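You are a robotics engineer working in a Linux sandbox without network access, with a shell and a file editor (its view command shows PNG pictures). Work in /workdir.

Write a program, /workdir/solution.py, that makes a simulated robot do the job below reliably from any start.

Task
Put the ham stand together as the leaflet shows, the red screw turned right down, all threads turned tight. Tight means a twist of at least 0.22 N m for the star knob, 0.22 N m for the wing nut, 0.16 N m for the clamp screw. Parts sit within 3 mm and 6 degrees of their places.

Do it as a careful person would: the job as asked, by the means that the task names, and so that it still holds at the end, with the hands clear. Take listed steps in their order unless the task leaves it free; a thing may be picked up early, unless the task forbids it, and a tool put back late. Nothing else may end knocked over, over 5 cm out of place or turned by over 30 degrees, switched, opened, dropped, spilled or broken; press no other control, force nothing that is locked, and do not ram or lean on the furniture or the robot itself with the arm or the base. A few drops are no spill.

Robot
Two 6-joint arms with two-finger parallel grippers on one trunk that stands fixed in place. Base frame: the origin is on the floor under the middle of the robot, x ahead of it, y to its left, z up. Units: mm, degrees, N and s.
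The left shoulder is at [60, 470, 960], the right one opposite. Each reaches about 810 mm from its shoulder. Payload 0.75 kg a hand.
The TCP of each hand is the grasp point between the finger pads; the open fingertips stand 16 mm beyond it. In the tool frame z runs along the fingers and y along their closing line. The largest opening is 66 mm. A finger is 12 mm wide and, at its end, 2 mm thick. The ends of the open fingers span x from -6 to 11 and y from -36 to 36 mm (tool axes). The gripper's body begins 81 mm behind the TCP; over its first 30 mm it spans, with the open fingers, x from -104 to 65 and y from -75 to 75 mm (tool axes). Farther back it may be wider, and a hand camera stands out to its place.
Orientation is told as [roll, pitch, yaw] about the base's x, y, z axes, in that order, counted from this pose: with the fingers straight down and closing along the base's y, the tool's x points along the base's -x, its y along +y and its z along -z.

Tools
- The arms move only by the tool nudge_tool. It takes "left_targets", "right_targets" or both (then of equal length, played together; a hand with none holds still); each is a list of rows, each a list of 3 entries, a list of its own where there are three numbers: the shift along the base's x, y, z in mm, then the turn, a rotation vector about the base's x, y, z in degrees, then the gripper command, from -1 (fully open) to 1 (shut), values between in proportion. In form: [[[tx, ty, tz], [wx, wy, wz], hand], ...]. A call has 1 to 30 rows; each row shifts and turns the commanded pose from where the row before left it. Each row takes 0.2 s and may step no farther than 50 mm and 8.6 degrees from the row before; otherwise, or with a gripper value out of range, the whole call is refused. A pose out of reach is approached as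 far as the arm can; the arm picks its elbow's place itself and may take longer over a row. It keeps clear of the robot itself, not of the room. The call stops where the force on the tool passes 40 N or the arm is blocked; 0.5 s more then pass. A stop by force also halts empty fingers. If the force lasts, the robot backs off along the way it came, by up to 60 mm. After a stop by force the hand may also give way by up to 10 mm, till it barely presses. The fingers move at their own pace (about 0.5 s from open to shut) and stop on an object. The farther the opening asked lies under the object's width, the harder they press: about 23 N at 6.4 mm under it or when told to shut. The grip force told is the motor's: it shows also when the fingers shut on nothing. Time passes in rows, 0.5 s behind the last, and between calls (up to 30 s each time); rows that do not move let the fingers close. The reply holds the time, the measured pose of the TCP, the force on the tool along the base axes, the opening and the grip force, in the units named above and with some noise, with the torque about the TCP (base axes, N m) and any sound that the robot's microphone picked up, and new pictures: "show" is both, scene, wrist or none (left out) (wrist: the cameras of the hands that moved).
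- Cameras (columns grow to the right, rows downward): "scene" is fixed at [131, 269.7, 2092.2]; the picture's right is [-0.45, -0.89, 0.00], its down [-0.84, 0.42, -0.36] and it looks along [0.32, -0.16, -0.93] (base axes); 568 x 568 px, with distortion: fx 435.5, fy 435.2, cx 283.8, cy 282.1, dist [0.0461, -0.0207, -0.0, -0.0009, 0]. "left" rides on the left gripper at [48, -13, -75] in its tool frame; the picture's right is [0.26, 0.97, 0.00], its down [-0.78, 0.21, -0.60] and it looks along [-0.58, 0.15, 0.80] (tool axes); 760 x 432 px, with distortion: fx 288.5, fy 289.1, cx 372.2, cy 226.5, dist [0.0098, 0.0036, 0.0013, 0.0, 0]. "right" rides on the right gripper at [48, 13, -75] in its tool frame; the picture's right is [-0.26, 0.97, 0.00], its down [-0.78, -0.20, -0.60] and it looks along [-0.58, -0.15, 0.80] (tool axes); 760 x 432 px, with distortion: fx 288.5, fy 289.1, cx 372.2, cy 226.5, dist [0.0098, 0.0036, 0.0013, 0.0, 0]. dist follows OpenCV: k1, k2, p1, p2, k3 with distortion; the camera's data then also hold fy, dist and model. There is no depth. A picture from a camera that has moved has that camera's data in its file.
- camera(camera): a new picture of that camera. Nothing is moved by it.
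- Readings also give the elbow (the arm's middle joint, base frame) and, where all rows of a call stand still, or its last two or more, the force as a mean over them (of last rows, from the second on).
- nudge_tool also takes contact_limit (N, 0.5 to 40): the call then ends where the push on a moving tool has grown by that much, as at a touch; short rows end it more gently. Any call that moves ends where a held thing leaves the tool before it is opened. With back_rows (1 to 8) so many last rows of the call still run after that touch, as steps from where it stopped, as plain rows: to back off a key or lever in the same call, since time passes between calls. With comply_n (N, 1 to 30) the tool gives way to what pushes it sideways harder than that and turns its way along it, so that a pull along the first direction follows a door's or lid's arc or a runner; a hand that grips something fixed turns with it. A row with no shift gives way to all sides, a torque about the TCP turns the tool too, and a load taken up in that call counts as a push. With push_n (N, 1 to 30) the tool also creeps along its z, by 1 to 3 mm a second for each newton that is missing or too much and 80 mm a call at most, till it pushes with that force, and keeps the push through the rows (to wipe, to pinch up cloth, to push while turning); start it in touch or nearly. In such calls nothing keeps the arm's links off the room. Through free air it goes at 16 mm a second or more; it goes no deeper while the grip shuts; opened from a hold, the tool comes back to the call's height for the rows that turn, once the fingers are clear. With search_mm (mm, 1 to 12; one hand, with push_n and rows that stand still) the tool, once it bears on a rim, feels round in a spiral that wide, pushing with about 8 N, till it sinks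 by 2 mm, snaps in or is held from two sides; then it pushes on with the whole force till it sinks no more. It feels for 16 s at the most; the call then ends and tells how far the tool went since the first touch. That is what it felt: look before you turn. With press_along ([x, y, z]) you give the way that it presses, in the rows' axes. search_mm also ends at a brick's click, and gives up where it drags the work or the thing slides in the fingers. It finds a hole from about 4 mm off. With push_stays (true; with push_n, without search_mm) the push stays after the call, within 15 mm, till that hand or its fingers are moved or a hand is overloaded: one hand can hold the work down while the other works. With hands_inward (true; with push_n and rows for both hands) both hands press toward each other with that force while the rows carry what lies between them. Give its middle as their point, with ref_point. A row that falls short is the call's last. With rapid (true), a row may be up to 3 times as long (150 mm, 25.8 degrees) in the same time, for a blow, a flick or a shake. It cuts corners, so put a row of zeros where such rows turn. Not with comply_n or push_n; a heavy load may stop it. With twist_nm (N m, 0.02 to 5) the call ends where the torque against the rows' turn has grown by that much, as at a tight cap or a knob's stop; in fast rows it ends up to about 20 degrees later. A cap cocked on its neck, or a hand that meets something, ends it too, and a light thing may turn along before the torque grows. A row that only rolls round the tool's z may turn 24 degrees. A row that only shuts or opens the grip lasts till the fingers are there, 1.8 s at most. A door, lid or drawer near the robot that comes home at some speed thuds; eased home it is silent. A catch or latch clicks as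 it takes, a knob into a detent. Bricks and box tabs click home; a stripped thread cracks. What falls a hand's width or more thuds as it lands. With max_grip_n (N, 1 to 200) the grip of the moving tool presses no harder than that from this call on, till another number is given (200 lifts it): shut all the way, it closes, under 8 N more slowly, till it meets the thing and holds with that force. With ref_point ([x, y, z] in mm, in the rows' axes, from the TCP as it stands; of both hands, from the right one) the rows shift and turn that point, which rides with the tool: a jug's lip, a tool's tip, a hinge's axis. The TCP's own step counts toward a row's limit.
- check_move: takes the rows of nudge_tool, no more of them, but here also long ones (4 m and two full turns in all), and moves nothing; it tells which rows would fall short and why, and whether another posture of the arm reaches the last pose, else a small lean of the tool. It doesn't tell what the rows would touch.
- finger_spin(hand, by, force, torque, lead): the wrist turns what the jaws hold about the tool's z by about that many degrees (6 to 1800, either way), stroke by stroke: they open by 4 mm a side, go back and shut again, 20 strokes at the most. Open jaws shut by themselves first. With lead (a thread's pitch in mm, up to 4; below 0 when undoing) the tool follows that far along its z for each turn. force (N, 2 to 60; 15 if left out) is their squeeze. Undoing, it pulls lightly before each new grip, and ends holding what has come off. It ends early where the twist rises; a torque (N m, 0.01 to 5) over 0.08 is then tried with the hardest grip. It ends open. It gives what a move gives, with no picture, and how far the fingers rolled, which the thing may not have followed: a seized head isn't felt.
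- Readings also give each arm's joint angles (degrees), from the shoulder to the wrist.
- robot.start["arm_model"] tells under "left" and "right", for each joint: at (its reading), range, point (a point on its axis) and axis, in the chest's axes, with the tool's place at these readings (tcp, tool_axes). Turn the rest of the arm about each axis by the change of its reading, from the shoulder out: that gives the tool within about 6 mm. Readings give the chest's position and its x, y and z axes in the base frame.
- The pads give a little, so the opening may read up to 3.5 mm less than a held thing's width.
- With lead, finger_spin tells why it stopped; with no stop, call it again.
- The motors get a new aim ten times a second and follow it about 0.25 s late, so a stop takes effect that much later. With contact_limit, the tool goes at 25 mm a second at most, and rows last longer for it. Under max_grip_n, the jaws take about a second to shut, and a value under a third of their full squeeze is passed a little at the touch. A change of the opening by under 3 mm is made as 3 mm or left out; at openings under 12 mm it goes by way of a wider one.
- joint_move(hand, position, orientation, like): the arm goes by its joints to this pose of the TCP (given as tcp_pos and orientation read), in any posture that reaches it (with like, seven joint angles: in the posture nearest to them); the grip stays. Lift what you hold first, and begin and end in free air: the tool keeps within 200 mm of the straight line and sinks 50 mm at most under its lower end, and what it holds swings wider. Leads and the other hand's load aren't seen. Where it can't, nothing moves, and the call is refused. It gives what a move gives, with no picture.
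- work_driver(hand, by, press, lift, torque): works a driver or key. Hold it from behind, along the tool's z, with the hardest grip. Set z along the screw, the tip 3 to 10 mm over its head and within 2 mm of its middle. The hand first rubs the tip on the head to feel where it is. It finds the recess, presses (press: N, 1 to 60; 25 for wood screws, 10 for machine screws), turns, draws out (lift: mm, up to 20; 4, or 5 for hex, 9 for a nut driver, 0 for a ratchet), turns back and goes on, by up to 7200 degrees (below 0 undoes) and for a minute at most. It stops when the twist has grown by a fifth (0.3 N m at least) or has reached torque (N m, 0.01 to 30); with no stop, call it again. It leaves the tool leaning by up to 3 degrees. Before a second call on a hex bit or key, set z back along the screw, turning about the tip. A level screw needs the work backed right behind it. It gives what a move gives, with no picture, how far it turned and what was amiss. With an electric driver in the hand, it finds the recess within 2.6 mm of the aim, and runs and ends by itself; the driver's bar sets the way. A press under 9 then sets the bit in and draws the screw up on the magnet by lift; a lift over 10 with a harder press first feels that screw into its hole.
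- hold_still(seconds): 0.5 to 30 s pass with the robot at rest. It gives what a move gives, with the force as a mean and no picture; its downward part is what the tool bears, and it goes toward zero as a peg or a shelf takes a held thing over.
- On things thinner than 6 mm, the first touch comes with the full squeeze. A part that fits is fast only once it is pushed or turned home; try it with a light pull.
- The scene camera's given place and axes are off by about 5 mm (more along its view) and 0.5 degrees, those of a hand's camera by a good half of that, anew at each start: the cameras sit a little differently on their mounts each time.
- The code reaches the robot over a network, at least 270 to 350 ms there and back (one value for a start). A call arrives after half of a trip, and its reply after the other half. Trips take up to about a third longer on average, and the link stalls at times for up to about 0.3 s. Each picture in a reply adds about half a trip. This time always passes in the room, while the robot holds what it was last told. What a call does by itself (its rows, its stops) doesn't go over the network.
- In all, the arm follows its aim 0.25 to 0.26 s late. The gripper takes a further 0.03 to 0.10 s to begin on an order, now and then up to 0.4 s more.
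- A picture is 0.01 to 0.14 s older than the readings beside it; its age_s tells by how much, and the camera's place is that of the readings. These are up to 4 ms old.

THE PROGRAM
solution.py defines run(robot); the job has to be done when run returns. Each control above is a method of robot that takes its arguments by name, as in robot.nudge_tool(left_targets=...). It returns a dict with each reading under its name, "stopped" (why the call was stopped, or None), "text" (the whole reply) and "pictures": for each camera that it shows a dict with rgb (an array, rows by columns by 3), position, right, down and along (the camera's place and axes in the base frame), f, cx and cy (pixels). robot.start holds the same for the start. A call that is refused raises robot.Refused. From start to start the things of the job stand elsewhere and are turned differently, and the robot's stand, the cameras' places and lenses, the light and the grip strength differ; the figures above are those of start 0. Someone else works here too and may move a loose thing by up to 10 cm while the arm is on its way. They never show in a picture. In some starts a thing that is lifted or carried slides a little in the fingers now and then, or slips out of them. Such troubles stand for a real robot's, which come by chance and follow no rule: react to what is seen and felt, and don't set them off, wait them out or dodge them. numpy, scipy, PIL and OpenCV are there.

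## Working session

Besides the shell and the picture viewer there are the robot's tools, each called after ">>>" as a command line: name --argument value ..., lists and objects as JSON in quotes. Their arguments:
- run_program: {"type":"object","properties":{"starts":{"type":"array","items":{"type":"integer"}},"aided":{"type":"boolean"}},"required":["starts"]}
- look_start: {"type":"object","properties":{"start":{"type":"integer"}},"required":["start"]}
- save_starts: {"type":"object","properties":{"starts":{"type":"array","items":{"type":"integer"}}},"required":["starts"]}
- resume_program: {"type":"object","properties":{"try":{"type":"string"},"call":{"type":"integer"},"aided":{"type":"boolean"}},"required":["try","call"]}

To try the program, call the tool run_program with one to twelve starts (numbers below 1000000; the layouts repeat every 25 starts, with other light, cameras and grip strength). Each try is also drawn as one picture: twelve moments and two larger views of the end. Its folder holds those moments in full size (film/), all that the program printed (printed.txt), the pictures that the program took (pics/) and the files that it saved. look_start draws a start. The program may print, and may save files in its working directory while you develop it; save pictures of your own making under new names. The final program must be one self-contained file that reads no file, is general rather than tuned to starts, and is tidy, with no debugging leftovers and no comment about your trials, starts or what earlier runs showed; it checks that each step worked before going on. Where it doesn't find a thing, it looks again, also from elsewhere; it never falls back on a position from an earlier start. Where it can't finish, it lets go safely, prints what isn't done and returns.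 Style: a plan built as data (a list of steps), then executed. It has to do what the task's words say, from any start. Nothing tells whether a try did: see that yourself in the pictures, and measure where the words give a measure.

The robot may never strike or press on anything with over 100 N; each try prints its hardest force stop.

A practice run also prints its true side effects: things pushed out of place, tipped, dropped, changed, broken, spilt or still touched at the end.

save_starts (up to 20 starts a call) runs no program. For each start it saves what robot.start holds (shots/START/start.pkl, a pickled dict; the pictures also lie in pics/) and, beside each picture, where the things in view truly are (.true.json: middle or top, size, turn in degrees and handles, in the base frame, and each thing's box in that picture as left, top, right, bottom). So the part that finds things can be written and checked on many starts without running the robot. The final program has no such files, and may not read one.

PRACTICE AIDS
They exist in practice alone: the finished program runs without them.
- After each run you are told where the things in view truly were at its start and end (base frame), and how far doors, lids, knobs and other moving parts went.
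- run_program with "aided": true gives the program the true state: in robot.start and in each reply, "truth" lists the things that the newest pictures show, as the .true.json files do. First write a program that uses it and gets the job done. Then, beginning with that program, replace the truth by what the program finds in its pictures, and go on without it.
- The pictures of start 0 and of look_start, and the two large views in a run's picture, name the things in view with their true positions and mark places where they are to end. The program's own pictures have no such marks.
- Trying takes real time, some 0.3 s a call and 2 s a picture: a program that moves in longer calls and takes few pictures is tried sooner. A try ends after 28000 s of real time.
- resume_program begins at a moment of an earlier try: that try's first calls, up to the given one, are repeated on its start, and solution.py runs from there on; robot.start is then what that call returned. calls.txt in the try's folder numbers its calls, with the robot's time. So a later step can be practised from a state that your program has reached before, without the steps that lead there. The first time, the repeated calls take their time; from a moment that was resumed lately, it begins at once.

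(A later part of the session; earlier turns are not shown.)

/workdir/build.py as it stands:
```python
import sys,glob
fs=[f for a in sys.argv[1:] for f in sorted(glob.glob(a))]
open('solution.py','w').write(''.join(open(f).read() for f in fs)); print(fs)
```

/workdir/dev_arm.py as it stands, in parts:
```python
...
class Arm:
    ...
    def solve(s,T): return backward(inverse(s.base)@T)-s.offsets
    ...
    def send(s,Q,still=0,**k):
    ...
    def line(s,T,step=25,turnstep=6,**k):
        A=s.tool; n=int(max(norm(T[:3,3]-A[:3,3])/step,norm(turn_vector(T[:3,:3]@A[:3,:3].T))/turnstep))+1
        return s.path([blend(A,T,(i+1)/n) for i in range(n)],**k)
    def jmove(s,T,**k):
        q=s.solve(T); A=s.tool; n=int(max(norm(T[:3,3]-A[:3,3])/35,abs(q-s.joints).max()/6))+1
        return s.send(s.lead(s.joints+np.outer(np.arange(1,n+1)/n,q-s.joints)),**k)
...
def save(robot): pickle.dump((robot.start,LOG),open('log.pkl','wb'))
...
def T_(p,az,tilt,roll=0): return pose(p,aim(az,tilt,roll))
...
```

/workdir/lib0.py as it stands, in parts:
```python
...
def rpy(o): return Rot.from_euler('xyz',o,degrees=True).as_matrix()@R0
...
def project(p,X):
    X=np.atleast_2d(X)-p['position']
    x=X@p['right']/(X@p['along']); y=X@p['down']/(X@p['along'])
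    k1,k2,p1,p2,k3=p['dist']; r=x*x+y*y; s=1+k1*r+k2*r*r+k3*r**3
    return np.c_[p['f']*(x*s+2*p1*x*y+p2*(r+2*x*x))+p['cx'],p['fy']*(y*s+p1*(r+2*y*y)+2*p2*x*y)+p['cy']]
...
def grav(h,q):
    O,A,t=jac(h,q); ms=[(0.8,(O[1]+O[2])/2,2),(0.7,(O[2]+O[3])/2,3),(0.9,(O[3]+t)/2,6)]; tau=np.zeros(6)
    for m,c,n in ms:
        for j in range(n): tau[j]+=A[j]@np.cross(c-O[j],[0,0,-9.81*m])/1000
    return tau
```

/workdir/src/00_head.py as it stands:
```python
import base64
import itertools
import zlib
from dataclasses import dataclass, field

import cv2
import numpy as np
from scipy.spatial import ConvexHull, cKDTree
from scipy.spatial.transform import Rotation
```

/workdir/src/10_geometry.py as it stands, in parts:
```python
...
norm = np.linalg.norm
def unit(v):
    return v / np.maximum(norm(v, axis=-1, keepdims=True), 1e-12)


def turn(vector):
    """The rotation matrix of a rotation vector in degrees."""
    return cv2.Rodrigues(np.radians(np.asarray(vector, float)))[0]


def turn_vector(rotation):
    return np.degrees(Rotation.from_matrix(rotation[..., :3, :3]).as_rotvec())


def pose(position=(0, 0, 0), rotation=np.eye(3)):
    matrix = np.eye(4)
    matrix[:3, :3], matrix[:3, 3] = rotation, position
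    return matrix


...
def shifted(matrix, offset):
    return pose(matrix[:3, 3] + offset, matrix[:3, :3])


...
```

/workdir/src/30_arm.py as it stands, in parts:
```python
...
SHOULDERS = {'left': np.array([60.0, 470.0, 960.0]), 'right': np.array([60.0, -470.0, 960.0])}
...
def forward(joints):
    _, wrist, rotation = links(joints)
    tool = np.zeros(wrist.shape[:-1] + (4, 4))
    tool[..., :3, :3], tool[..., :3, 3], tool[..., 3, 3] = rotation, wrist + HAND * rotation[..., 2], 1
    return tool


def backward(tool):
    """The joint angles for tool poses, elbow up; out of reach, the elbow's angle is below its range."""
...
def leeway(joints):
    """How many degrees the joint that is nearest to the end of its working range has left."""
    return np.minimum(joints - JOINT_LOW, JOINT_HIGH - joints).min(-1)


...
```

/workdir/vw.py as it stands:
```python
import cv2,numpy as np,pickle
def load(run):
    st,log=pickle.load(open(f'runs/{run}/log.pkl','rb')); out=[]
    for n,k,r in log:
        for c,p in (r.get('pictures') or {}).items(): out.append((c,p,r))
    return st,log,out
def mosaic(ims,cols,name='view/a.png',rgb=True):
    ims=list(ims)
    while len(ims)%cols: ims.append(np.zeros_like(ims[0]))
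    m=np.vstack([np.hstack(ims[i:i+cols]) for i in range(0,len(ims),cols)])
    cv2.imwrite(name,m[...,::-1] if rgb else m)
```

View /workdir/view/a.png

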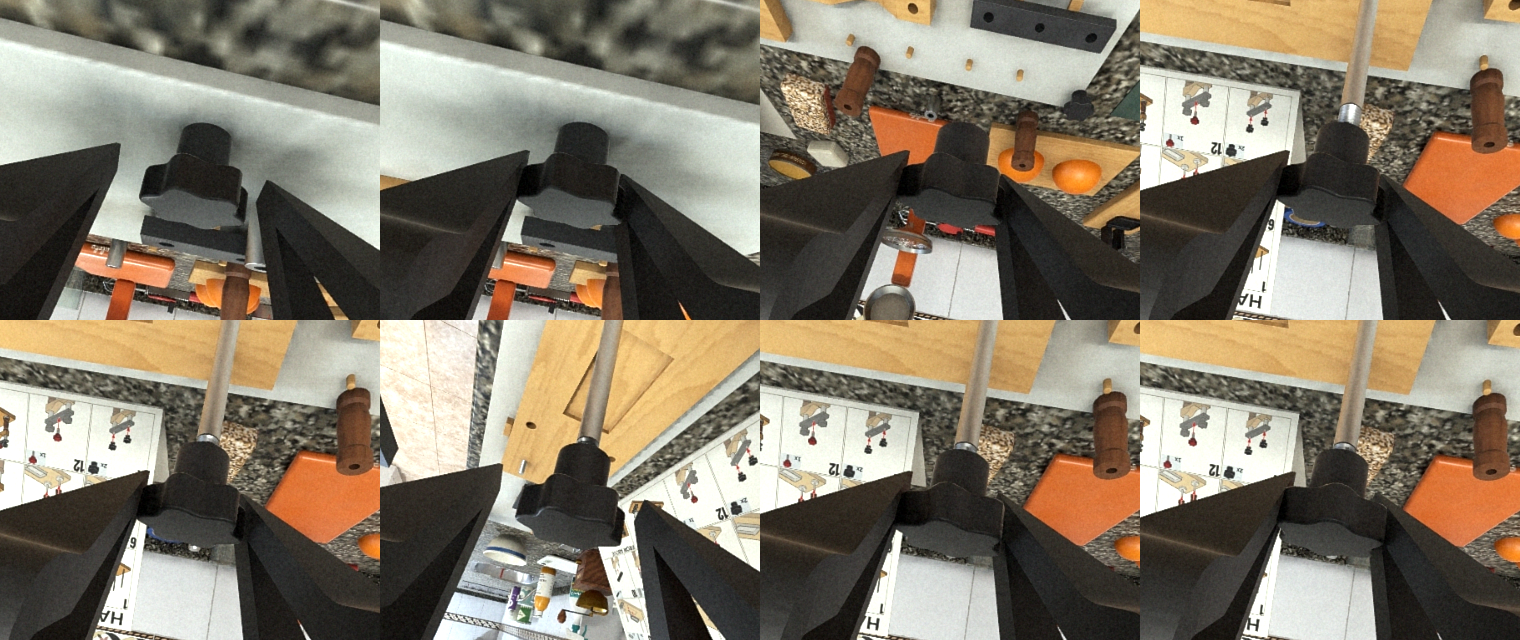

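```bash
cd /workdir; cat > lag.py <<'E'
exec(''.join(open(f).read() for f in ['src/00_head.py','src/10_geometry.py','src/30_arm.py']))
import pickle,sys
from lib0 import grav,rpy
from scipy.optimize import least_squares
np.set_printoptions(suppress=True,linewidth=200,precision=2)
CAL=pickle.load(open('cal0.pkl','rb'))
for run,h,N in [('008_start0','left',12),('006_start0','left',99),('006_start0','right',99)]:
    st,log=pickle.load(open(f'runs/{run}/log.pkl','rb'))
    rd=lambda r:pose(np.array(r[h+'_tcp_pos'])-SHOULDERS[h],rpy(r[h+'_orientation']))
    D=[]; M=np.eye(3); P=np.zeros(3)
    for e in log:
        n,k,r=e[:3]
        if n!='nudge_tool' or h+'_targets' not in k: continue
        if r['stopped'] or any('reach' in a and h in a for a in r): break
        for d,w,g in k[h+'_targets']: M=turn(w)@M; P=P+d
        D.append((P,M,backward(rd(r))))
    D=D[:N]; q0=backward(rd(st))
    def res(off,d0):
        C=forward(q0+off+d0); o=[]
        for P,M,q in D:
            T=forward(q+off); o.append(np.r_[T[:3,3]-C[:3,3]-P,turn_vector(T[:3,:3]@(M@C[:3,:3]).T)])
        return np.array(o)
    W=np.array([1,1,1,8,8,8]); rms=lambda e:np.sqrt((e**2).mean(0)); Z=np.zeros(6)
    print(run,h,len(D),'cal',CAL[h][0][:6]); print(' read',rms(res(Z,Z))); print(' true',rms(res(CAL[h][0][:6],Z)))
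    s=least_squares(lambda x:np.r_[(res(Z,x)*W).ravel(),x],Z); print(' read+init',rms(res(Z,s.x)),s.x)
    s=least_squares(lambda x:np.r_[(res(x[:6],x[6:])*W).ravel(),x],np.zeros(12)); print(' free',rms(res(s.x[:6],s.x[6:])),s.x)
E
python lag.py
```

```text
008_start0 left 12 cal [-0.13 -0.1   0.08 -0.39 -0.06  1.08]
 read [4.39 1.94 5.31 0.72 1.02 0.64]
 true [3.28 2.01 5.38 0.96 0.82 0.46]
 read+init [3.05 1.84 4.7  0.54 0.44 0.23] [ 0.24 -0.81  1.6  -1.21 -1.04  0.03]
 free [2.01 1.83 3.7  0.16 0.42 0.22] [-0.41 -1.35 -0.03  0.49 -0.4  -0.   -0.21  0.37 -0.21 -0.31  0.28  0.09]
006_start0 left 39 cal [-0.13 -0.1   0.08 -0.39 -0.06  1.08]
 read [2.39 3.82 7.35 0.61 1.34 0.5 ]
 true [2.21 3.06 7.39 0.82 1.17 0.57]
 read+init [2.21 1.96 5.54 0.78 1.01 0.37] [ 0.5  -1.19  2.6  -0.76 -1.63  0.06]
 free [1.94 1.98 4.53 0.25 0.41 0.32] [ 0.33 -1.43 -0.21  0.05 -0.12 -0.   -0.03 -0.17  0.91  0.07 -0.03 -0.41]
006_start0 right 37 cal [-0.45  0.01  0.02  0.85  0.78 -2.95]
 read [1.95 1.62 8.9  0.8  1.17 0.3 ]
 true [2.3  4.62 9.24 1.18 1.87 0.56]
 read+init [1.89 1.57 4.97 0.86 1.03 0.32] [ 0.17 -0.13  1.55 -0.39 -1.23  0.16]
 free [2.14 1.51 4.13 0.16 0.47 0.28] [ 0.14 -1.09 -0.77  0.08  0.18 -0.    0.01  0.7  -0.08  0.04  0.29 -0.04]
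```

```bash
cd /workdir; cat > e2.py <<'E'
def run(robot):
    rng=np.random.default_rng(1)
    A={h:Arm(robot,h) for h in SHOULDERS}
    for h,a in A.items():
        a.base=pose(SHOULDERS[h]); a.offsets=np.zeros(6); a.band=np.zeros(6); a.line(shifted(a.tool,[0,0,60]))
    for h,a in A.items():
        s=1 if h=='left' else -1; a.jmove(T_([300,s*470,1180],0,10))
    for h,a in A.items():
        s=1 if h=='left' else -1
        for i in range(14):
            while True:
                T=T_([rng.uniform(250,520),s*rng.uniform(400,600),rng.uniform(1040,1200)],rng.uniform(-70,70),rng.uniform(0,50),rng.uniform(-20,20))
                if leeway(a.solve(T))>3: break
            a.jmove(T)
            for k in range(2):
                q=backward(a.command); d=rng.choice([-1,1],6)*rng.uniform(1,2.2,6)*[1,1,1,.5,.5,.5]; n=[6,3][k]
                a.send(q+np.outer(np.arange(1,n+1)/n,d))
        a.jmove(T_([480,s*430,1100],-s*30,40))
    a=A['left']
    for j in range(5):
        st=[.2,.2,.25,.08,.08][j]
        for d in [5,1,1,1,-1,-1,-1,-1,-1,-1,-1,-1,-1,-1]:
            a.send([backward(a.command)+np.eye(6)[j]*st*d])
    save(robot)
E
python build.py 'src/[0-3]*.py' dev_arm.py e2.py
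```

```text
['src/00_head.py', 'src/10_geometry.py', 'src/20_shapes.py', 'src/30_arm.py', 'dev_arm.py', 'e2.py']
```

>>> run_program --starts '[0,7]'

```text
start 0: the program ran to its end; ended at 289 s after 160 calls; force stops 0; side effects: none; picture: runs/009_start0/film.png
truly, at the start (base frame, mm): column foot ring middle [497.0, 578.0, 905.0], turned 91.0 degrees; turned column middle [617.0, 285.0, 948.0], turned 126.0 degrees; spacer sleeve middle [484.0, 469.0, 923.0], turned -99.0 degrees; steady pin middle [593.0, -270.0, 946.0], turned -90.0 degrees; column foot ring middle [434.0, 319.0, 913.0], turned -81.0 degrees; turned column middle [674.0, 504.0, 940.0], turned -53.0 degrees; spacer sleeve middle [675.0, 368.0, 915.0], turned 122.0 degrees; steady pin middle [593.0, -325.0, 946.0], turned -90.0 degrees; notched yoke middle [526.0, 305.0, 922.0], turned -90.0 degrees; clamp bar middle [526.0, 470.0, 921.0], turned -90.0 degrees; cradle foot middle [521.0, -310.0, 929.0], turned -90.0 degrees; ham cradle middle [453.0, -494.0, 936.0], turned 56.0 degrees; drip dish middle [707.0, -523.0, 909.0], turned 92.0 degrees; star knob middle [609.0, 547.0, 921.0], turned 161.0 degrees; wing nut middle [408.0, -355.0, 908.0], turned 51.0 degrees; star knob middle [436.0, 429.0, 921.0], turned -96.0 degrees
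truly, at the end (base frame, mm): turned column middle [617.0, 285.0, 948.0], turned 126.0 degrees; steady pin middle [593.0, -270.0, 946.0], turned -90.0 degrees; column foot ring middle [434.0, 319.0, 913.0], turned -81.0 degrees; turned column middle [674.0, 504.0, 940.0], turned -53.0 degrees; spacer sleeve middle [675.0, 368.0, 915.0], turned 122.0 degrees; steady pin middle [593.0, -325.0, 946.0], turned -90.0 degrees; notched yoke middle [526.0, 305.0, 922.0], turned -90.0 degrees; clamp bar middle [526.0, 470.0, 921.0], turned -90.0 degrees; cradle foot middle [521.0, -310.0, 929.0], turned -90.0 degrees; ham cradle middle [453.0, -494.0, 936.0], turned 56.0 degrees; drip dish middle [707.0, -523.0, 909.0], turned 92.0 degrees; star knob middle [609.0, 547.0, 921.0], turned 161.0 degrees; wing nut middle [408.0, -355.0, 908.0], turned 51.0 degrees; star knob middle [436.0, 429.0, 921.0], turned -96.0 degrees; wing nut middle [647.0, -401.0, 908.0], turned -8.0 degrees; clamp screw middle [535.0, -409.0, 921.0], turned 71.0 degrees

start 7: the program ran to its end; ended at 271 s after 160 calls; force stops 0; side effects: none; picture: runs/009_start7/film.png
truly, at the start (base frame, mm): column foot ring middle [508.0, 320.0, 913.0], turned -90.0 degrees; turned column middle [678.0, 287.0, 948.0], turned -167.0 degrees; spacer sleeve middle [530.0, 412.0, 923.0], turned 50.0 degrees; steady pin middle [643.0, -220.0, 946.0], turned -90.0 degrees; column foot ring middle [456.0, 411.0, 911.0], turned -170.0 degrees; turned column middle [707.0, 472.0, 940.0], turned -118.0 degrees; spacer sleeve middle [700.0, 414.0, 908.0], turned -83.0 degrees; steady pin middle [643.0, -275.0, 946.0], turned -90.0 degrees; notched yoke middle [576.0, 355.0,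 922.0], turned -90.0 degrees; clamp bar middle [505.0, 617.0, 911.0], turned -14.0 degrees; cradle foot middle [571.0, -260.0, 929.0], turned -90.0 degrees; ham cradle middle [641.0, -434.0, 936.0], turned -90.0 degrees; drip dish middle [508.0, -453.0, 917.0], turned 38.0 degrees; star knob middle [508.0, 460.0, 921.0], turned -90.0 degrees; wing nut middle [510.0, -271.0, 916.0], turned 22.0 degrees; star knob middle [542.0, 518.0, 921.0], turned 139.0 degrees
truly, at the end (base frame, mm): column foot ring middle [508.0, 320.0, 913.0], turned -90.0 degrees; turned column middle [678.0, 287.0, 948.0], turned -167.0 degrees; steady pin middle [643.0, -220.0, 946.0], turned -90.0 degrees; column foot ring middle [456.0, 411.0, 911.0], turned -170.0 degrees; turned column middle [707.0, 472.0, 940.0], turned -118.0 degrees; spacer sleeve middle [700.0, 414.0, 908.0], turned -83.0 degrees; steady pin middle [643.0, -275.0, 946.0], turned -90.0 degrees; notched yoke middle [576.0, 355.0, 922.0], turned -90.0 degrees; clamp bar middle [505.0, 617.0, 911.0], turned -14.0 degrees; cradle foot middle [571.0, -260.0, 929.0], turned -90.0 degrees; ham cradle middle [641.0, -434.0, 936.0], turned -90.0 degrees; drip dish middle [508.0, -453.0, 917.0], turned 38.0 degrees; star knob middle [508.0, 460.0, 921.0], turned -90.0 degrees; wing nut middle [510.0, -271.0, 916.0], turned 22.0 degrees; star knob middle [542.0, 518.0, 921.0], turned 139.0 degrees; wing nut middle [719.0, -379.0, 908.0], turned 92.0 degrees
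```

```bash
cd /workdir; cat > lag.py <<'E'
exec(''.join(open(f).read() for f in ['src/00_head.py','src/10_geometry.py','src/30_arm.py']))
import pickle,sys
from lib0 import grav,rpy
from scipy.optimize import least_squares
np.set_printoptions(suppress=True,linewidth=200,precision=2)
for run,h in [('009_start0','left'),('009_start0','right'),('009_start7','left'),('009_start7','right')]:
    st,log=pickle.load(open(f'runs/{run}/log.pkl','rb'))
    rd=lambda r:pose(np.array(r[h+'_tcp_pos'])-SHOULDERS[h],rpy(r[h+'_orientation']))
    D=[]; M=np.eye(3); P=np.zeros(3)
    for n,k,r,s in log:
        if s!=h: continue
        for d,w,g in k[h+'_targets']: M=turn(w)@M; P=P+d
        D.append((P,M,backward(rd(r))))
    q0=backward(rd(st)); Q=np.array([d[2] for d in D]); G=np.array([grav(h,np.radians(q)) for q in Q])
    def cmd(x): C=forward(q0+x[:6]); return backward(np.array([pose(C[:3,3]+P,M@C[:3,:3]) for P,M,q in D]))
    for name,I in [('slow',np.arange(3,44,3)),('fast',np.arange(4,44,3)),('long',np.arange(2,44,3))]:
        def res(x):
            C=cmd(x); S=np.sign(C[I]-C[I-1]); return Q[I]-C[I]-G[I]*x[6:12]+S*(x[12:18]+x[18:24]*abs(G[I]))
        s=least_squares(lambda x:np.r_[res(x).ravel(),x*np.r_[[.03]*18,[1]*6]],np.zeros(24)); x=s.x
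        print(run,h,name,'rms',res(x).std(0),'init',x[:6],'sag',x[7:11],'band',x[12:18],x[19:21])
        if name=='slow': C=cmd(x)
    if h=='left':
        for j in range(5): print(j,(Q[45+14*j:59+14*j,j]-Q[44+14*j,j]),'cmd',(C[45+14*j:59+14*j,j]-Q[44+14*j,j])[[0,3,13]])
E
python lag.py
```

```text
009_start0 left slow rms [0.08 0.12 0.14 0.09 0.12 0.14] init [-0.08 -0.76 -0.49  0.07  0.05 -0.06] sag [ 0.17  0.16  0.53 -0.08] band [0.32 0.16 0.39 0.1  0.14 0.24] [0.08 0.04]
009_start0 left fast rms [0.12 0.1  0.17 0.09 0.16 0.17] init [ 0.01 -0.67 -0.69  0.06  0.    0.07] sag [0.14 0.19 1.04 0.55] band [0.31 0.38 0.99 0.14 0.19 0.31] [ 0.02 -0.12]
009_start0 left long rms [0.26 0.14 0.25 0.18 0.2  0.2 ] init [-0.02 -0.72 -0.55  0.23 -0.01  0.  ] sag [0.12 0.17 0.74 0.82] band [0.28 0.31 0.16 0.27 0.13 0.6 ] [0.01 0.11]
0 [1.19 1.32 1.57 1.75 1.77 1.81 1.78 1.48 1.21 1.1  0.98 0.65 0.52 0.19] cmd [ 1.4   2.   -0.01]
1 [0.78 0.96 1.14 1.34 1.35 1.41 1.36 1.4  1.33 1.19 1.08 0.77 0.63 0.49] cmd [ 0.5   1.08 -0.87]
2 [ 0.76  1.04  1.54  1.68  1.75  1.71  1.74  1.54  1.16  0.98  0.77  0.6   0.46 -0.17] cmd [ 0.75  1.52 -1.05]
3 [0.03 0.03 0.91 1.02 0.93 0.75 0.76 0.76 0.77 0.68 0.27 0.29 0.29 0.31] cmd [ 0.5   0.73 -0.05]
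4 [-0.   -0.07 -0.16 -0.16 -0.17 -0.17 -0.17 -0.17 -0.18 -0.17 -0.17 -0.29 -0.37 -0.35] cmd [-0.17  0.07 -0.72]
009_start0 right slow rms [0.1  0.09 0.14 0.11 0.16 0.14] init [-0.04 -0.29 -0.65 -0.02  0.11 -0.17] sag [0.18 0.17 0.74 0.37] band [ 0.18  0.13 -0.3   0.13  0.09  0.3 ] [0.04 0.2 ]
009_start0 right fast rms [0.17 0.13 0.13 0.14 0.14 0.22] init [-0.16 -0.29 -0.72  0.14  0.07 -0.15] sag [0.14 0.2  1.06 0.4 ] band [0.19 0.14 0.5  0.17 0.1  0.23] [0.08 0.01]
009_start0 right long rms [0.19 0.2  0.19 0.17 0.17 0.27] init [-0.06 -0.54 -0.22 -0.04 -0.   -0.08] sag [0.21 0.07 0.68 0.71] band [ 0.26 -0.2   1.72  0.28  0.17  0.4 ] [ 0.19 -0.3 ]
009_start7 left slow rms [0.09 0.15 0.15 0.12 0.13 0.13] init [-0.03 -0.71 -0.56  0.08  0.   -0.08] sag [0.16 0.18 0.89 0.68] band [0.38 0.05 0.35 0.18 0.02 0.22] [0.09 0.  ]
009_start7 left fast rms [0.12 0.11 0.2  0.12 0.14 0.15] init [-0.08 -0.73 -0.38 -0.   -0.06 -0.13] sag [0.15 0.16 0.56 0.14] band [ 0.37  0.08 -0.23  0.19  0.05  0.18] [0.1  0.18]
009_start7 left long rms [0.2  0.17 0.2  0.13 0.18 0.21] init [ 0.05 -0.66 -0.34 -0.16 -0.07  0.06] sag [0.12 0.13 0.21 0.29] band [0.19 0.32 0.27 0.19 0.14 0.37] [0.03 0.06]
0 [1.18 1.41 1.52 1.66 1.68 1.68 1.5  1.54 1.35 1.17 1.18 0.66 0.48 0.24] cmd [1.58 2.18 0.18]
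1 [0.18 0.6  0.95 1.06 1.08 1.07 1.1  1.06 1.13 0.88 0.62 0.22 0.08 0.03] cmd [ 0.38  0.96 -0.99]
2 [ 0.93  1.14  1.33  1.65  1.75  1.73  1.68  1.45  1.06  0.76  0.66  0.55  0.21 -0.03] cmd [ 0.45  1.21 -1.35]
3 [0.31 0.31 0.36 0.37 0.38 0.39 0.41 0.4  0.4  0.42 0.24 0.18 0.17 0.19] cmd [ 0.27  0.51 -0.28]
4 [ 0.1   0.12  0.12  0.41  0.41  0.33  0.33  0.17  0.11  0.11  0.12  0.13 -0.04 -0.38] cmd [ 0.18  0.42 -0.38]
009_start7 right slow rms [0.15 0.09 0.19 0.12 0.19 0.17] init [-0.06 -0.49 -0.5   0.1   0.1   0.01] sag [ 0.16  0.16  1.03 -0.06] band [0.28 0.42 0.44 0.16 0.21 0.26] [ 0.04 -0.01]
009_start7 right fast rms [0.16 0.16 0.17 0.11 0.13 0.19] init [-0.12 -0.43 -0.49  0.06  0.02 -0.06] sag [0.18 0.15 0.76 0.  ] band [0.31 0.22 0.9  0.14 0.12 0.36] [ 0.06 -0.09]
009_start7 right long rms [0.27 0.14 0.26 0.15 0.24 0.29] init [-0.1  -0.41 -0.4   0.14 -0.05 -0.02] sag [0.18 0.15 1.2  0.36] band [0.27 0.03 1.04 0.22 0.27 0.45] [ 0.14 -0.09]
```

```bash
cd /workdir
rm view/*.png; python -c "
from vw import *
st,log,P=load('007_start1')
mosaic([cv2.resize(np.clip(P[i][1]['rgb']*1.6,0,255).astype(np.uint8),None,fx=1,fy=1) for i in (0,3,5,11)],2)
print([(c,r.get(c+'_opening')) for c,p,r in P][:12])"
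```

```text
[('left', 65.9), ('left', 53.0), ('left', 40.1), ('left', 26.0), ('left', 12.9), ('left', 0.0), ('right', 65.9), ('right', 53.0), ('right', 40.1), ('right', 26.0), ('right', 12.9), ('right', 0.0)]
```

View /workdir/view/a.png

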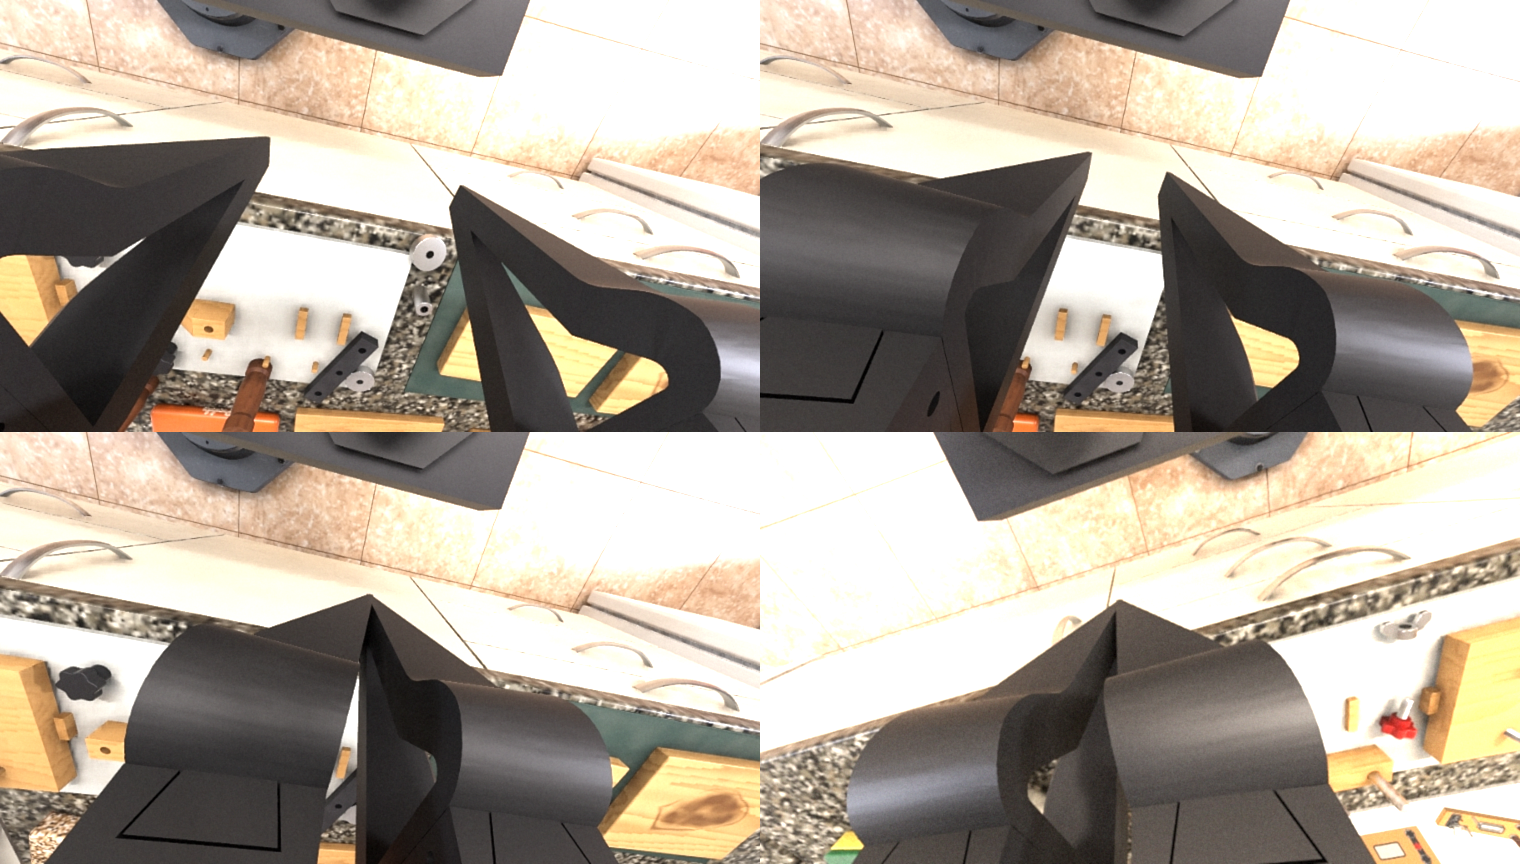

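```bash
cd /workdir; cat > finger.py <<'E'
from vw import *
import lib0
exec(''.join(open(f).read() for f in ['src/00_head.py','src/10_geometry.py']))
from scipy.optimize import least_squares
np.set_printoptions(suppress=True,linewidth=200,precision=2)
CAL=pickle.load(open('cal0.pkl','rb')); D=[]
for s in range(3):
    st,log,P=load(f'007_start{s}')
    for c,p,r in P[:12]:
        g=cv2.GaussianBlur(p['rgb'].astype('f'),(0,0),1); R=lib0.rpy(r[c+'_orientation'])
        Q=R.T@np.c_[p['right'],p['down'],p['along']]; pos=R.T@(p['position']-r[c+'_tcp_pos'])
        if s==0: pos,Q=CAL[c][1],CAL[c][2]
        D.append((s*2+(c=='right'),r[c+'_opening'],p,pos,Q,np.sqrt(g/255)))
def finger(p,h,s):
    blade=[(x,y,16) for x in p[0:2] for y in (0,p[2])]+[(x,y,-45) for x in p[3:5] for y in (p[5],p[6])]
    a=np.radians(np.arange(-30,111,10)); base=[(p[7]+p[9]*np.cos(t),y,p[8]+p[9]*np.sin(t)) for t in a for y in (p[5]+p[10]*(1-np.sin(t)),p[11]+p[12]*(1-np.sin(t)))]+[(x,y,-74) for x in (-35,p[13]) for y in (p[5]+1,p[14])]+[(-30,y,-45) for y in (p[5],p[6])]
    return [(np.array(v,float)+[0,h,0])*[1,s,1] for v in (blade,base)]
def proj(d,X,x):
    k,w,p,pos,Q,g=d; Q=turn(x[k*6+3:k*6+6])@Q; return lib0.project(dict(p,position=pos+x[k*6:k*6+3],right=Q[:,0],down=Q[:,1],along=Q[:,2]),X)
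par=np.array([-4,7,2,-30,17,1,20,12,-57,12,.3,22,1,17,26.]); x=np.zeros(36)
def contour(d):
    pcs=finger(par,d[1]/2,1)+finger(par,d[1]/2,-1); off=np.cumsum([0]+[len(a) for a in pcs]); U=[proj(d,a,x) for a in pcs]; S=[]; m=np.zeros((432,760),np.uint8)
    for k,u in enumerate(U):
        h=cv2.convexHull(u.astype('f'),returnPoints=False)[:,0]; cv2.fillConvexPoly(m,u[h].round().astype(np.int32),1)
        for a,b in zip(h,np.roll(h,-1)):
            n=min(60,int(norm(u[a]-u[b])/6+.5)); S+=[(off[k]+a,off[k]+b,(j+.5)/n) for j in range(n)]
    S=np.array(S); A=np.vstack(pcs); a,b=A[S[:,0].astype(int)],A[S[:,1].astype(int)]; X=a+(b-a)*S[:,2:]; uv=proj(d,X,x); t=unit(proj(d,X+unit(b-a)*.05,x)-uv); n=np.c_[t[:,1],-t[:,0]]
    ok=(uv>8).all(1)&(uv<[750,423]).all(1); o=(uv+2.5*n)[ok].round().astype(int); ok[ok]=m[o[:,1],o[:,0]]==0
    return S[ok],uv[ok],n[ok],X[ok]
p0=par.copy()
for rg in (30,25,20,14,10,7,5,4,3,3):
    obs=[]
    for d in D:
        S,uv,n,X=contour(d); t=np.arange(-rg-2,rg+2.1,.5); Q=uv[:,None]+n[:,None]*t[:,None]; pr=cv2.remap(d[5],Q[...,0].astype('f'),Q[...,1].astype('f'),cv2.INTER_LINEAR,borderMode=cv2.BORDER_REPLICATE).mean(2)
        g=(pr[:,6:]-pr[:,:-6])*(pr[:,:-6]<.55); t=t[3:-3]; j=(g*np.exp(-.5*(t/rg)**2)).argmax(1); obs.append((S,uv+n*t[j][:,None],n,np.clip(g[np.arange(len(j)),j]/.2,0,1)**2*np.clip((X[:,2]+85)/80,.1,1)))
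    def res(v):
        o=[]
        for d,(S,q,n,w) in zip(D,obs):
            A=np.vstack(finger(v[:15],d[1]/2,1)+finger(v[:15],d[1]/2,-1)); a,b=A[S[:,0].astype(int)],A[S[:,1].astype(int)]; o.append(((proj(d,a+(b-a)*S[:,2:],v[15:])-q)*n).sum(1)*w)
        return np.concatenate(o)
    v=np.r_[par,x]; r0=res(v); J=np.array([(res(v+e*.01)-r0)/.01 for e in np.eye(len(v))]).T; reg=np.r_[np.full(15,3 if rg<22 else 100),np.tile([30,30,30,300,300,300],2),np.tile([.3,.3,.3,30,30,30],4)]; dv=np.zeros(len(v))
    for _ in range(5): w=1/(1+((r0+J@dv)/(rg/4))**2); dv=-np.linalg.solve(J.T@(J*w[:,None])+np.diag(reg),J.T@(w*r0)+reg*(v-np.r_[p0,np.zeros(36)]))
    par+=dv[:15]; x+=dv[15:]
print(par,np.median(abs(r0))); print(x.reshape(6,6))
ims=[]
for i in (0,3,11,20):
    im=np.clip(D[i][2]['rgb']*1.6,0,255).astype(np.uint8).copy()
    for u in contour(D[i])[1]: cv2.circle(im,tuple(u.round().astype(int)),1,(0,255,0),-1)
    ims.append(im)
mosaic(ims,2)
E
rm view/*.png; python finger.py
```

```text
[ -2.16   7.49   1.77 -24.39  20.37   6.14  26.8   14.25 -53.03  13.94   0.13  25.01  -0.8   16.36  24.3 ] 0.08833866459550284
[[-0.81 -0.04 -0.52  0.19  0.06 -0.3 ]
 [-0.56 -0.14  0.67 -0.05 -0.08  0.03]
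 [-1.56  3.24 -0.82 -0.26  0.37 -0.19]
 [-1.28  2.14  1.08 -0.14 -0.11 -0.06]
 [-0.55 -0.75  2.23  0.16 -0.29 -0.12]
 [ 1.62  1.12 -1.75  0.07  0.    0.16]]
```

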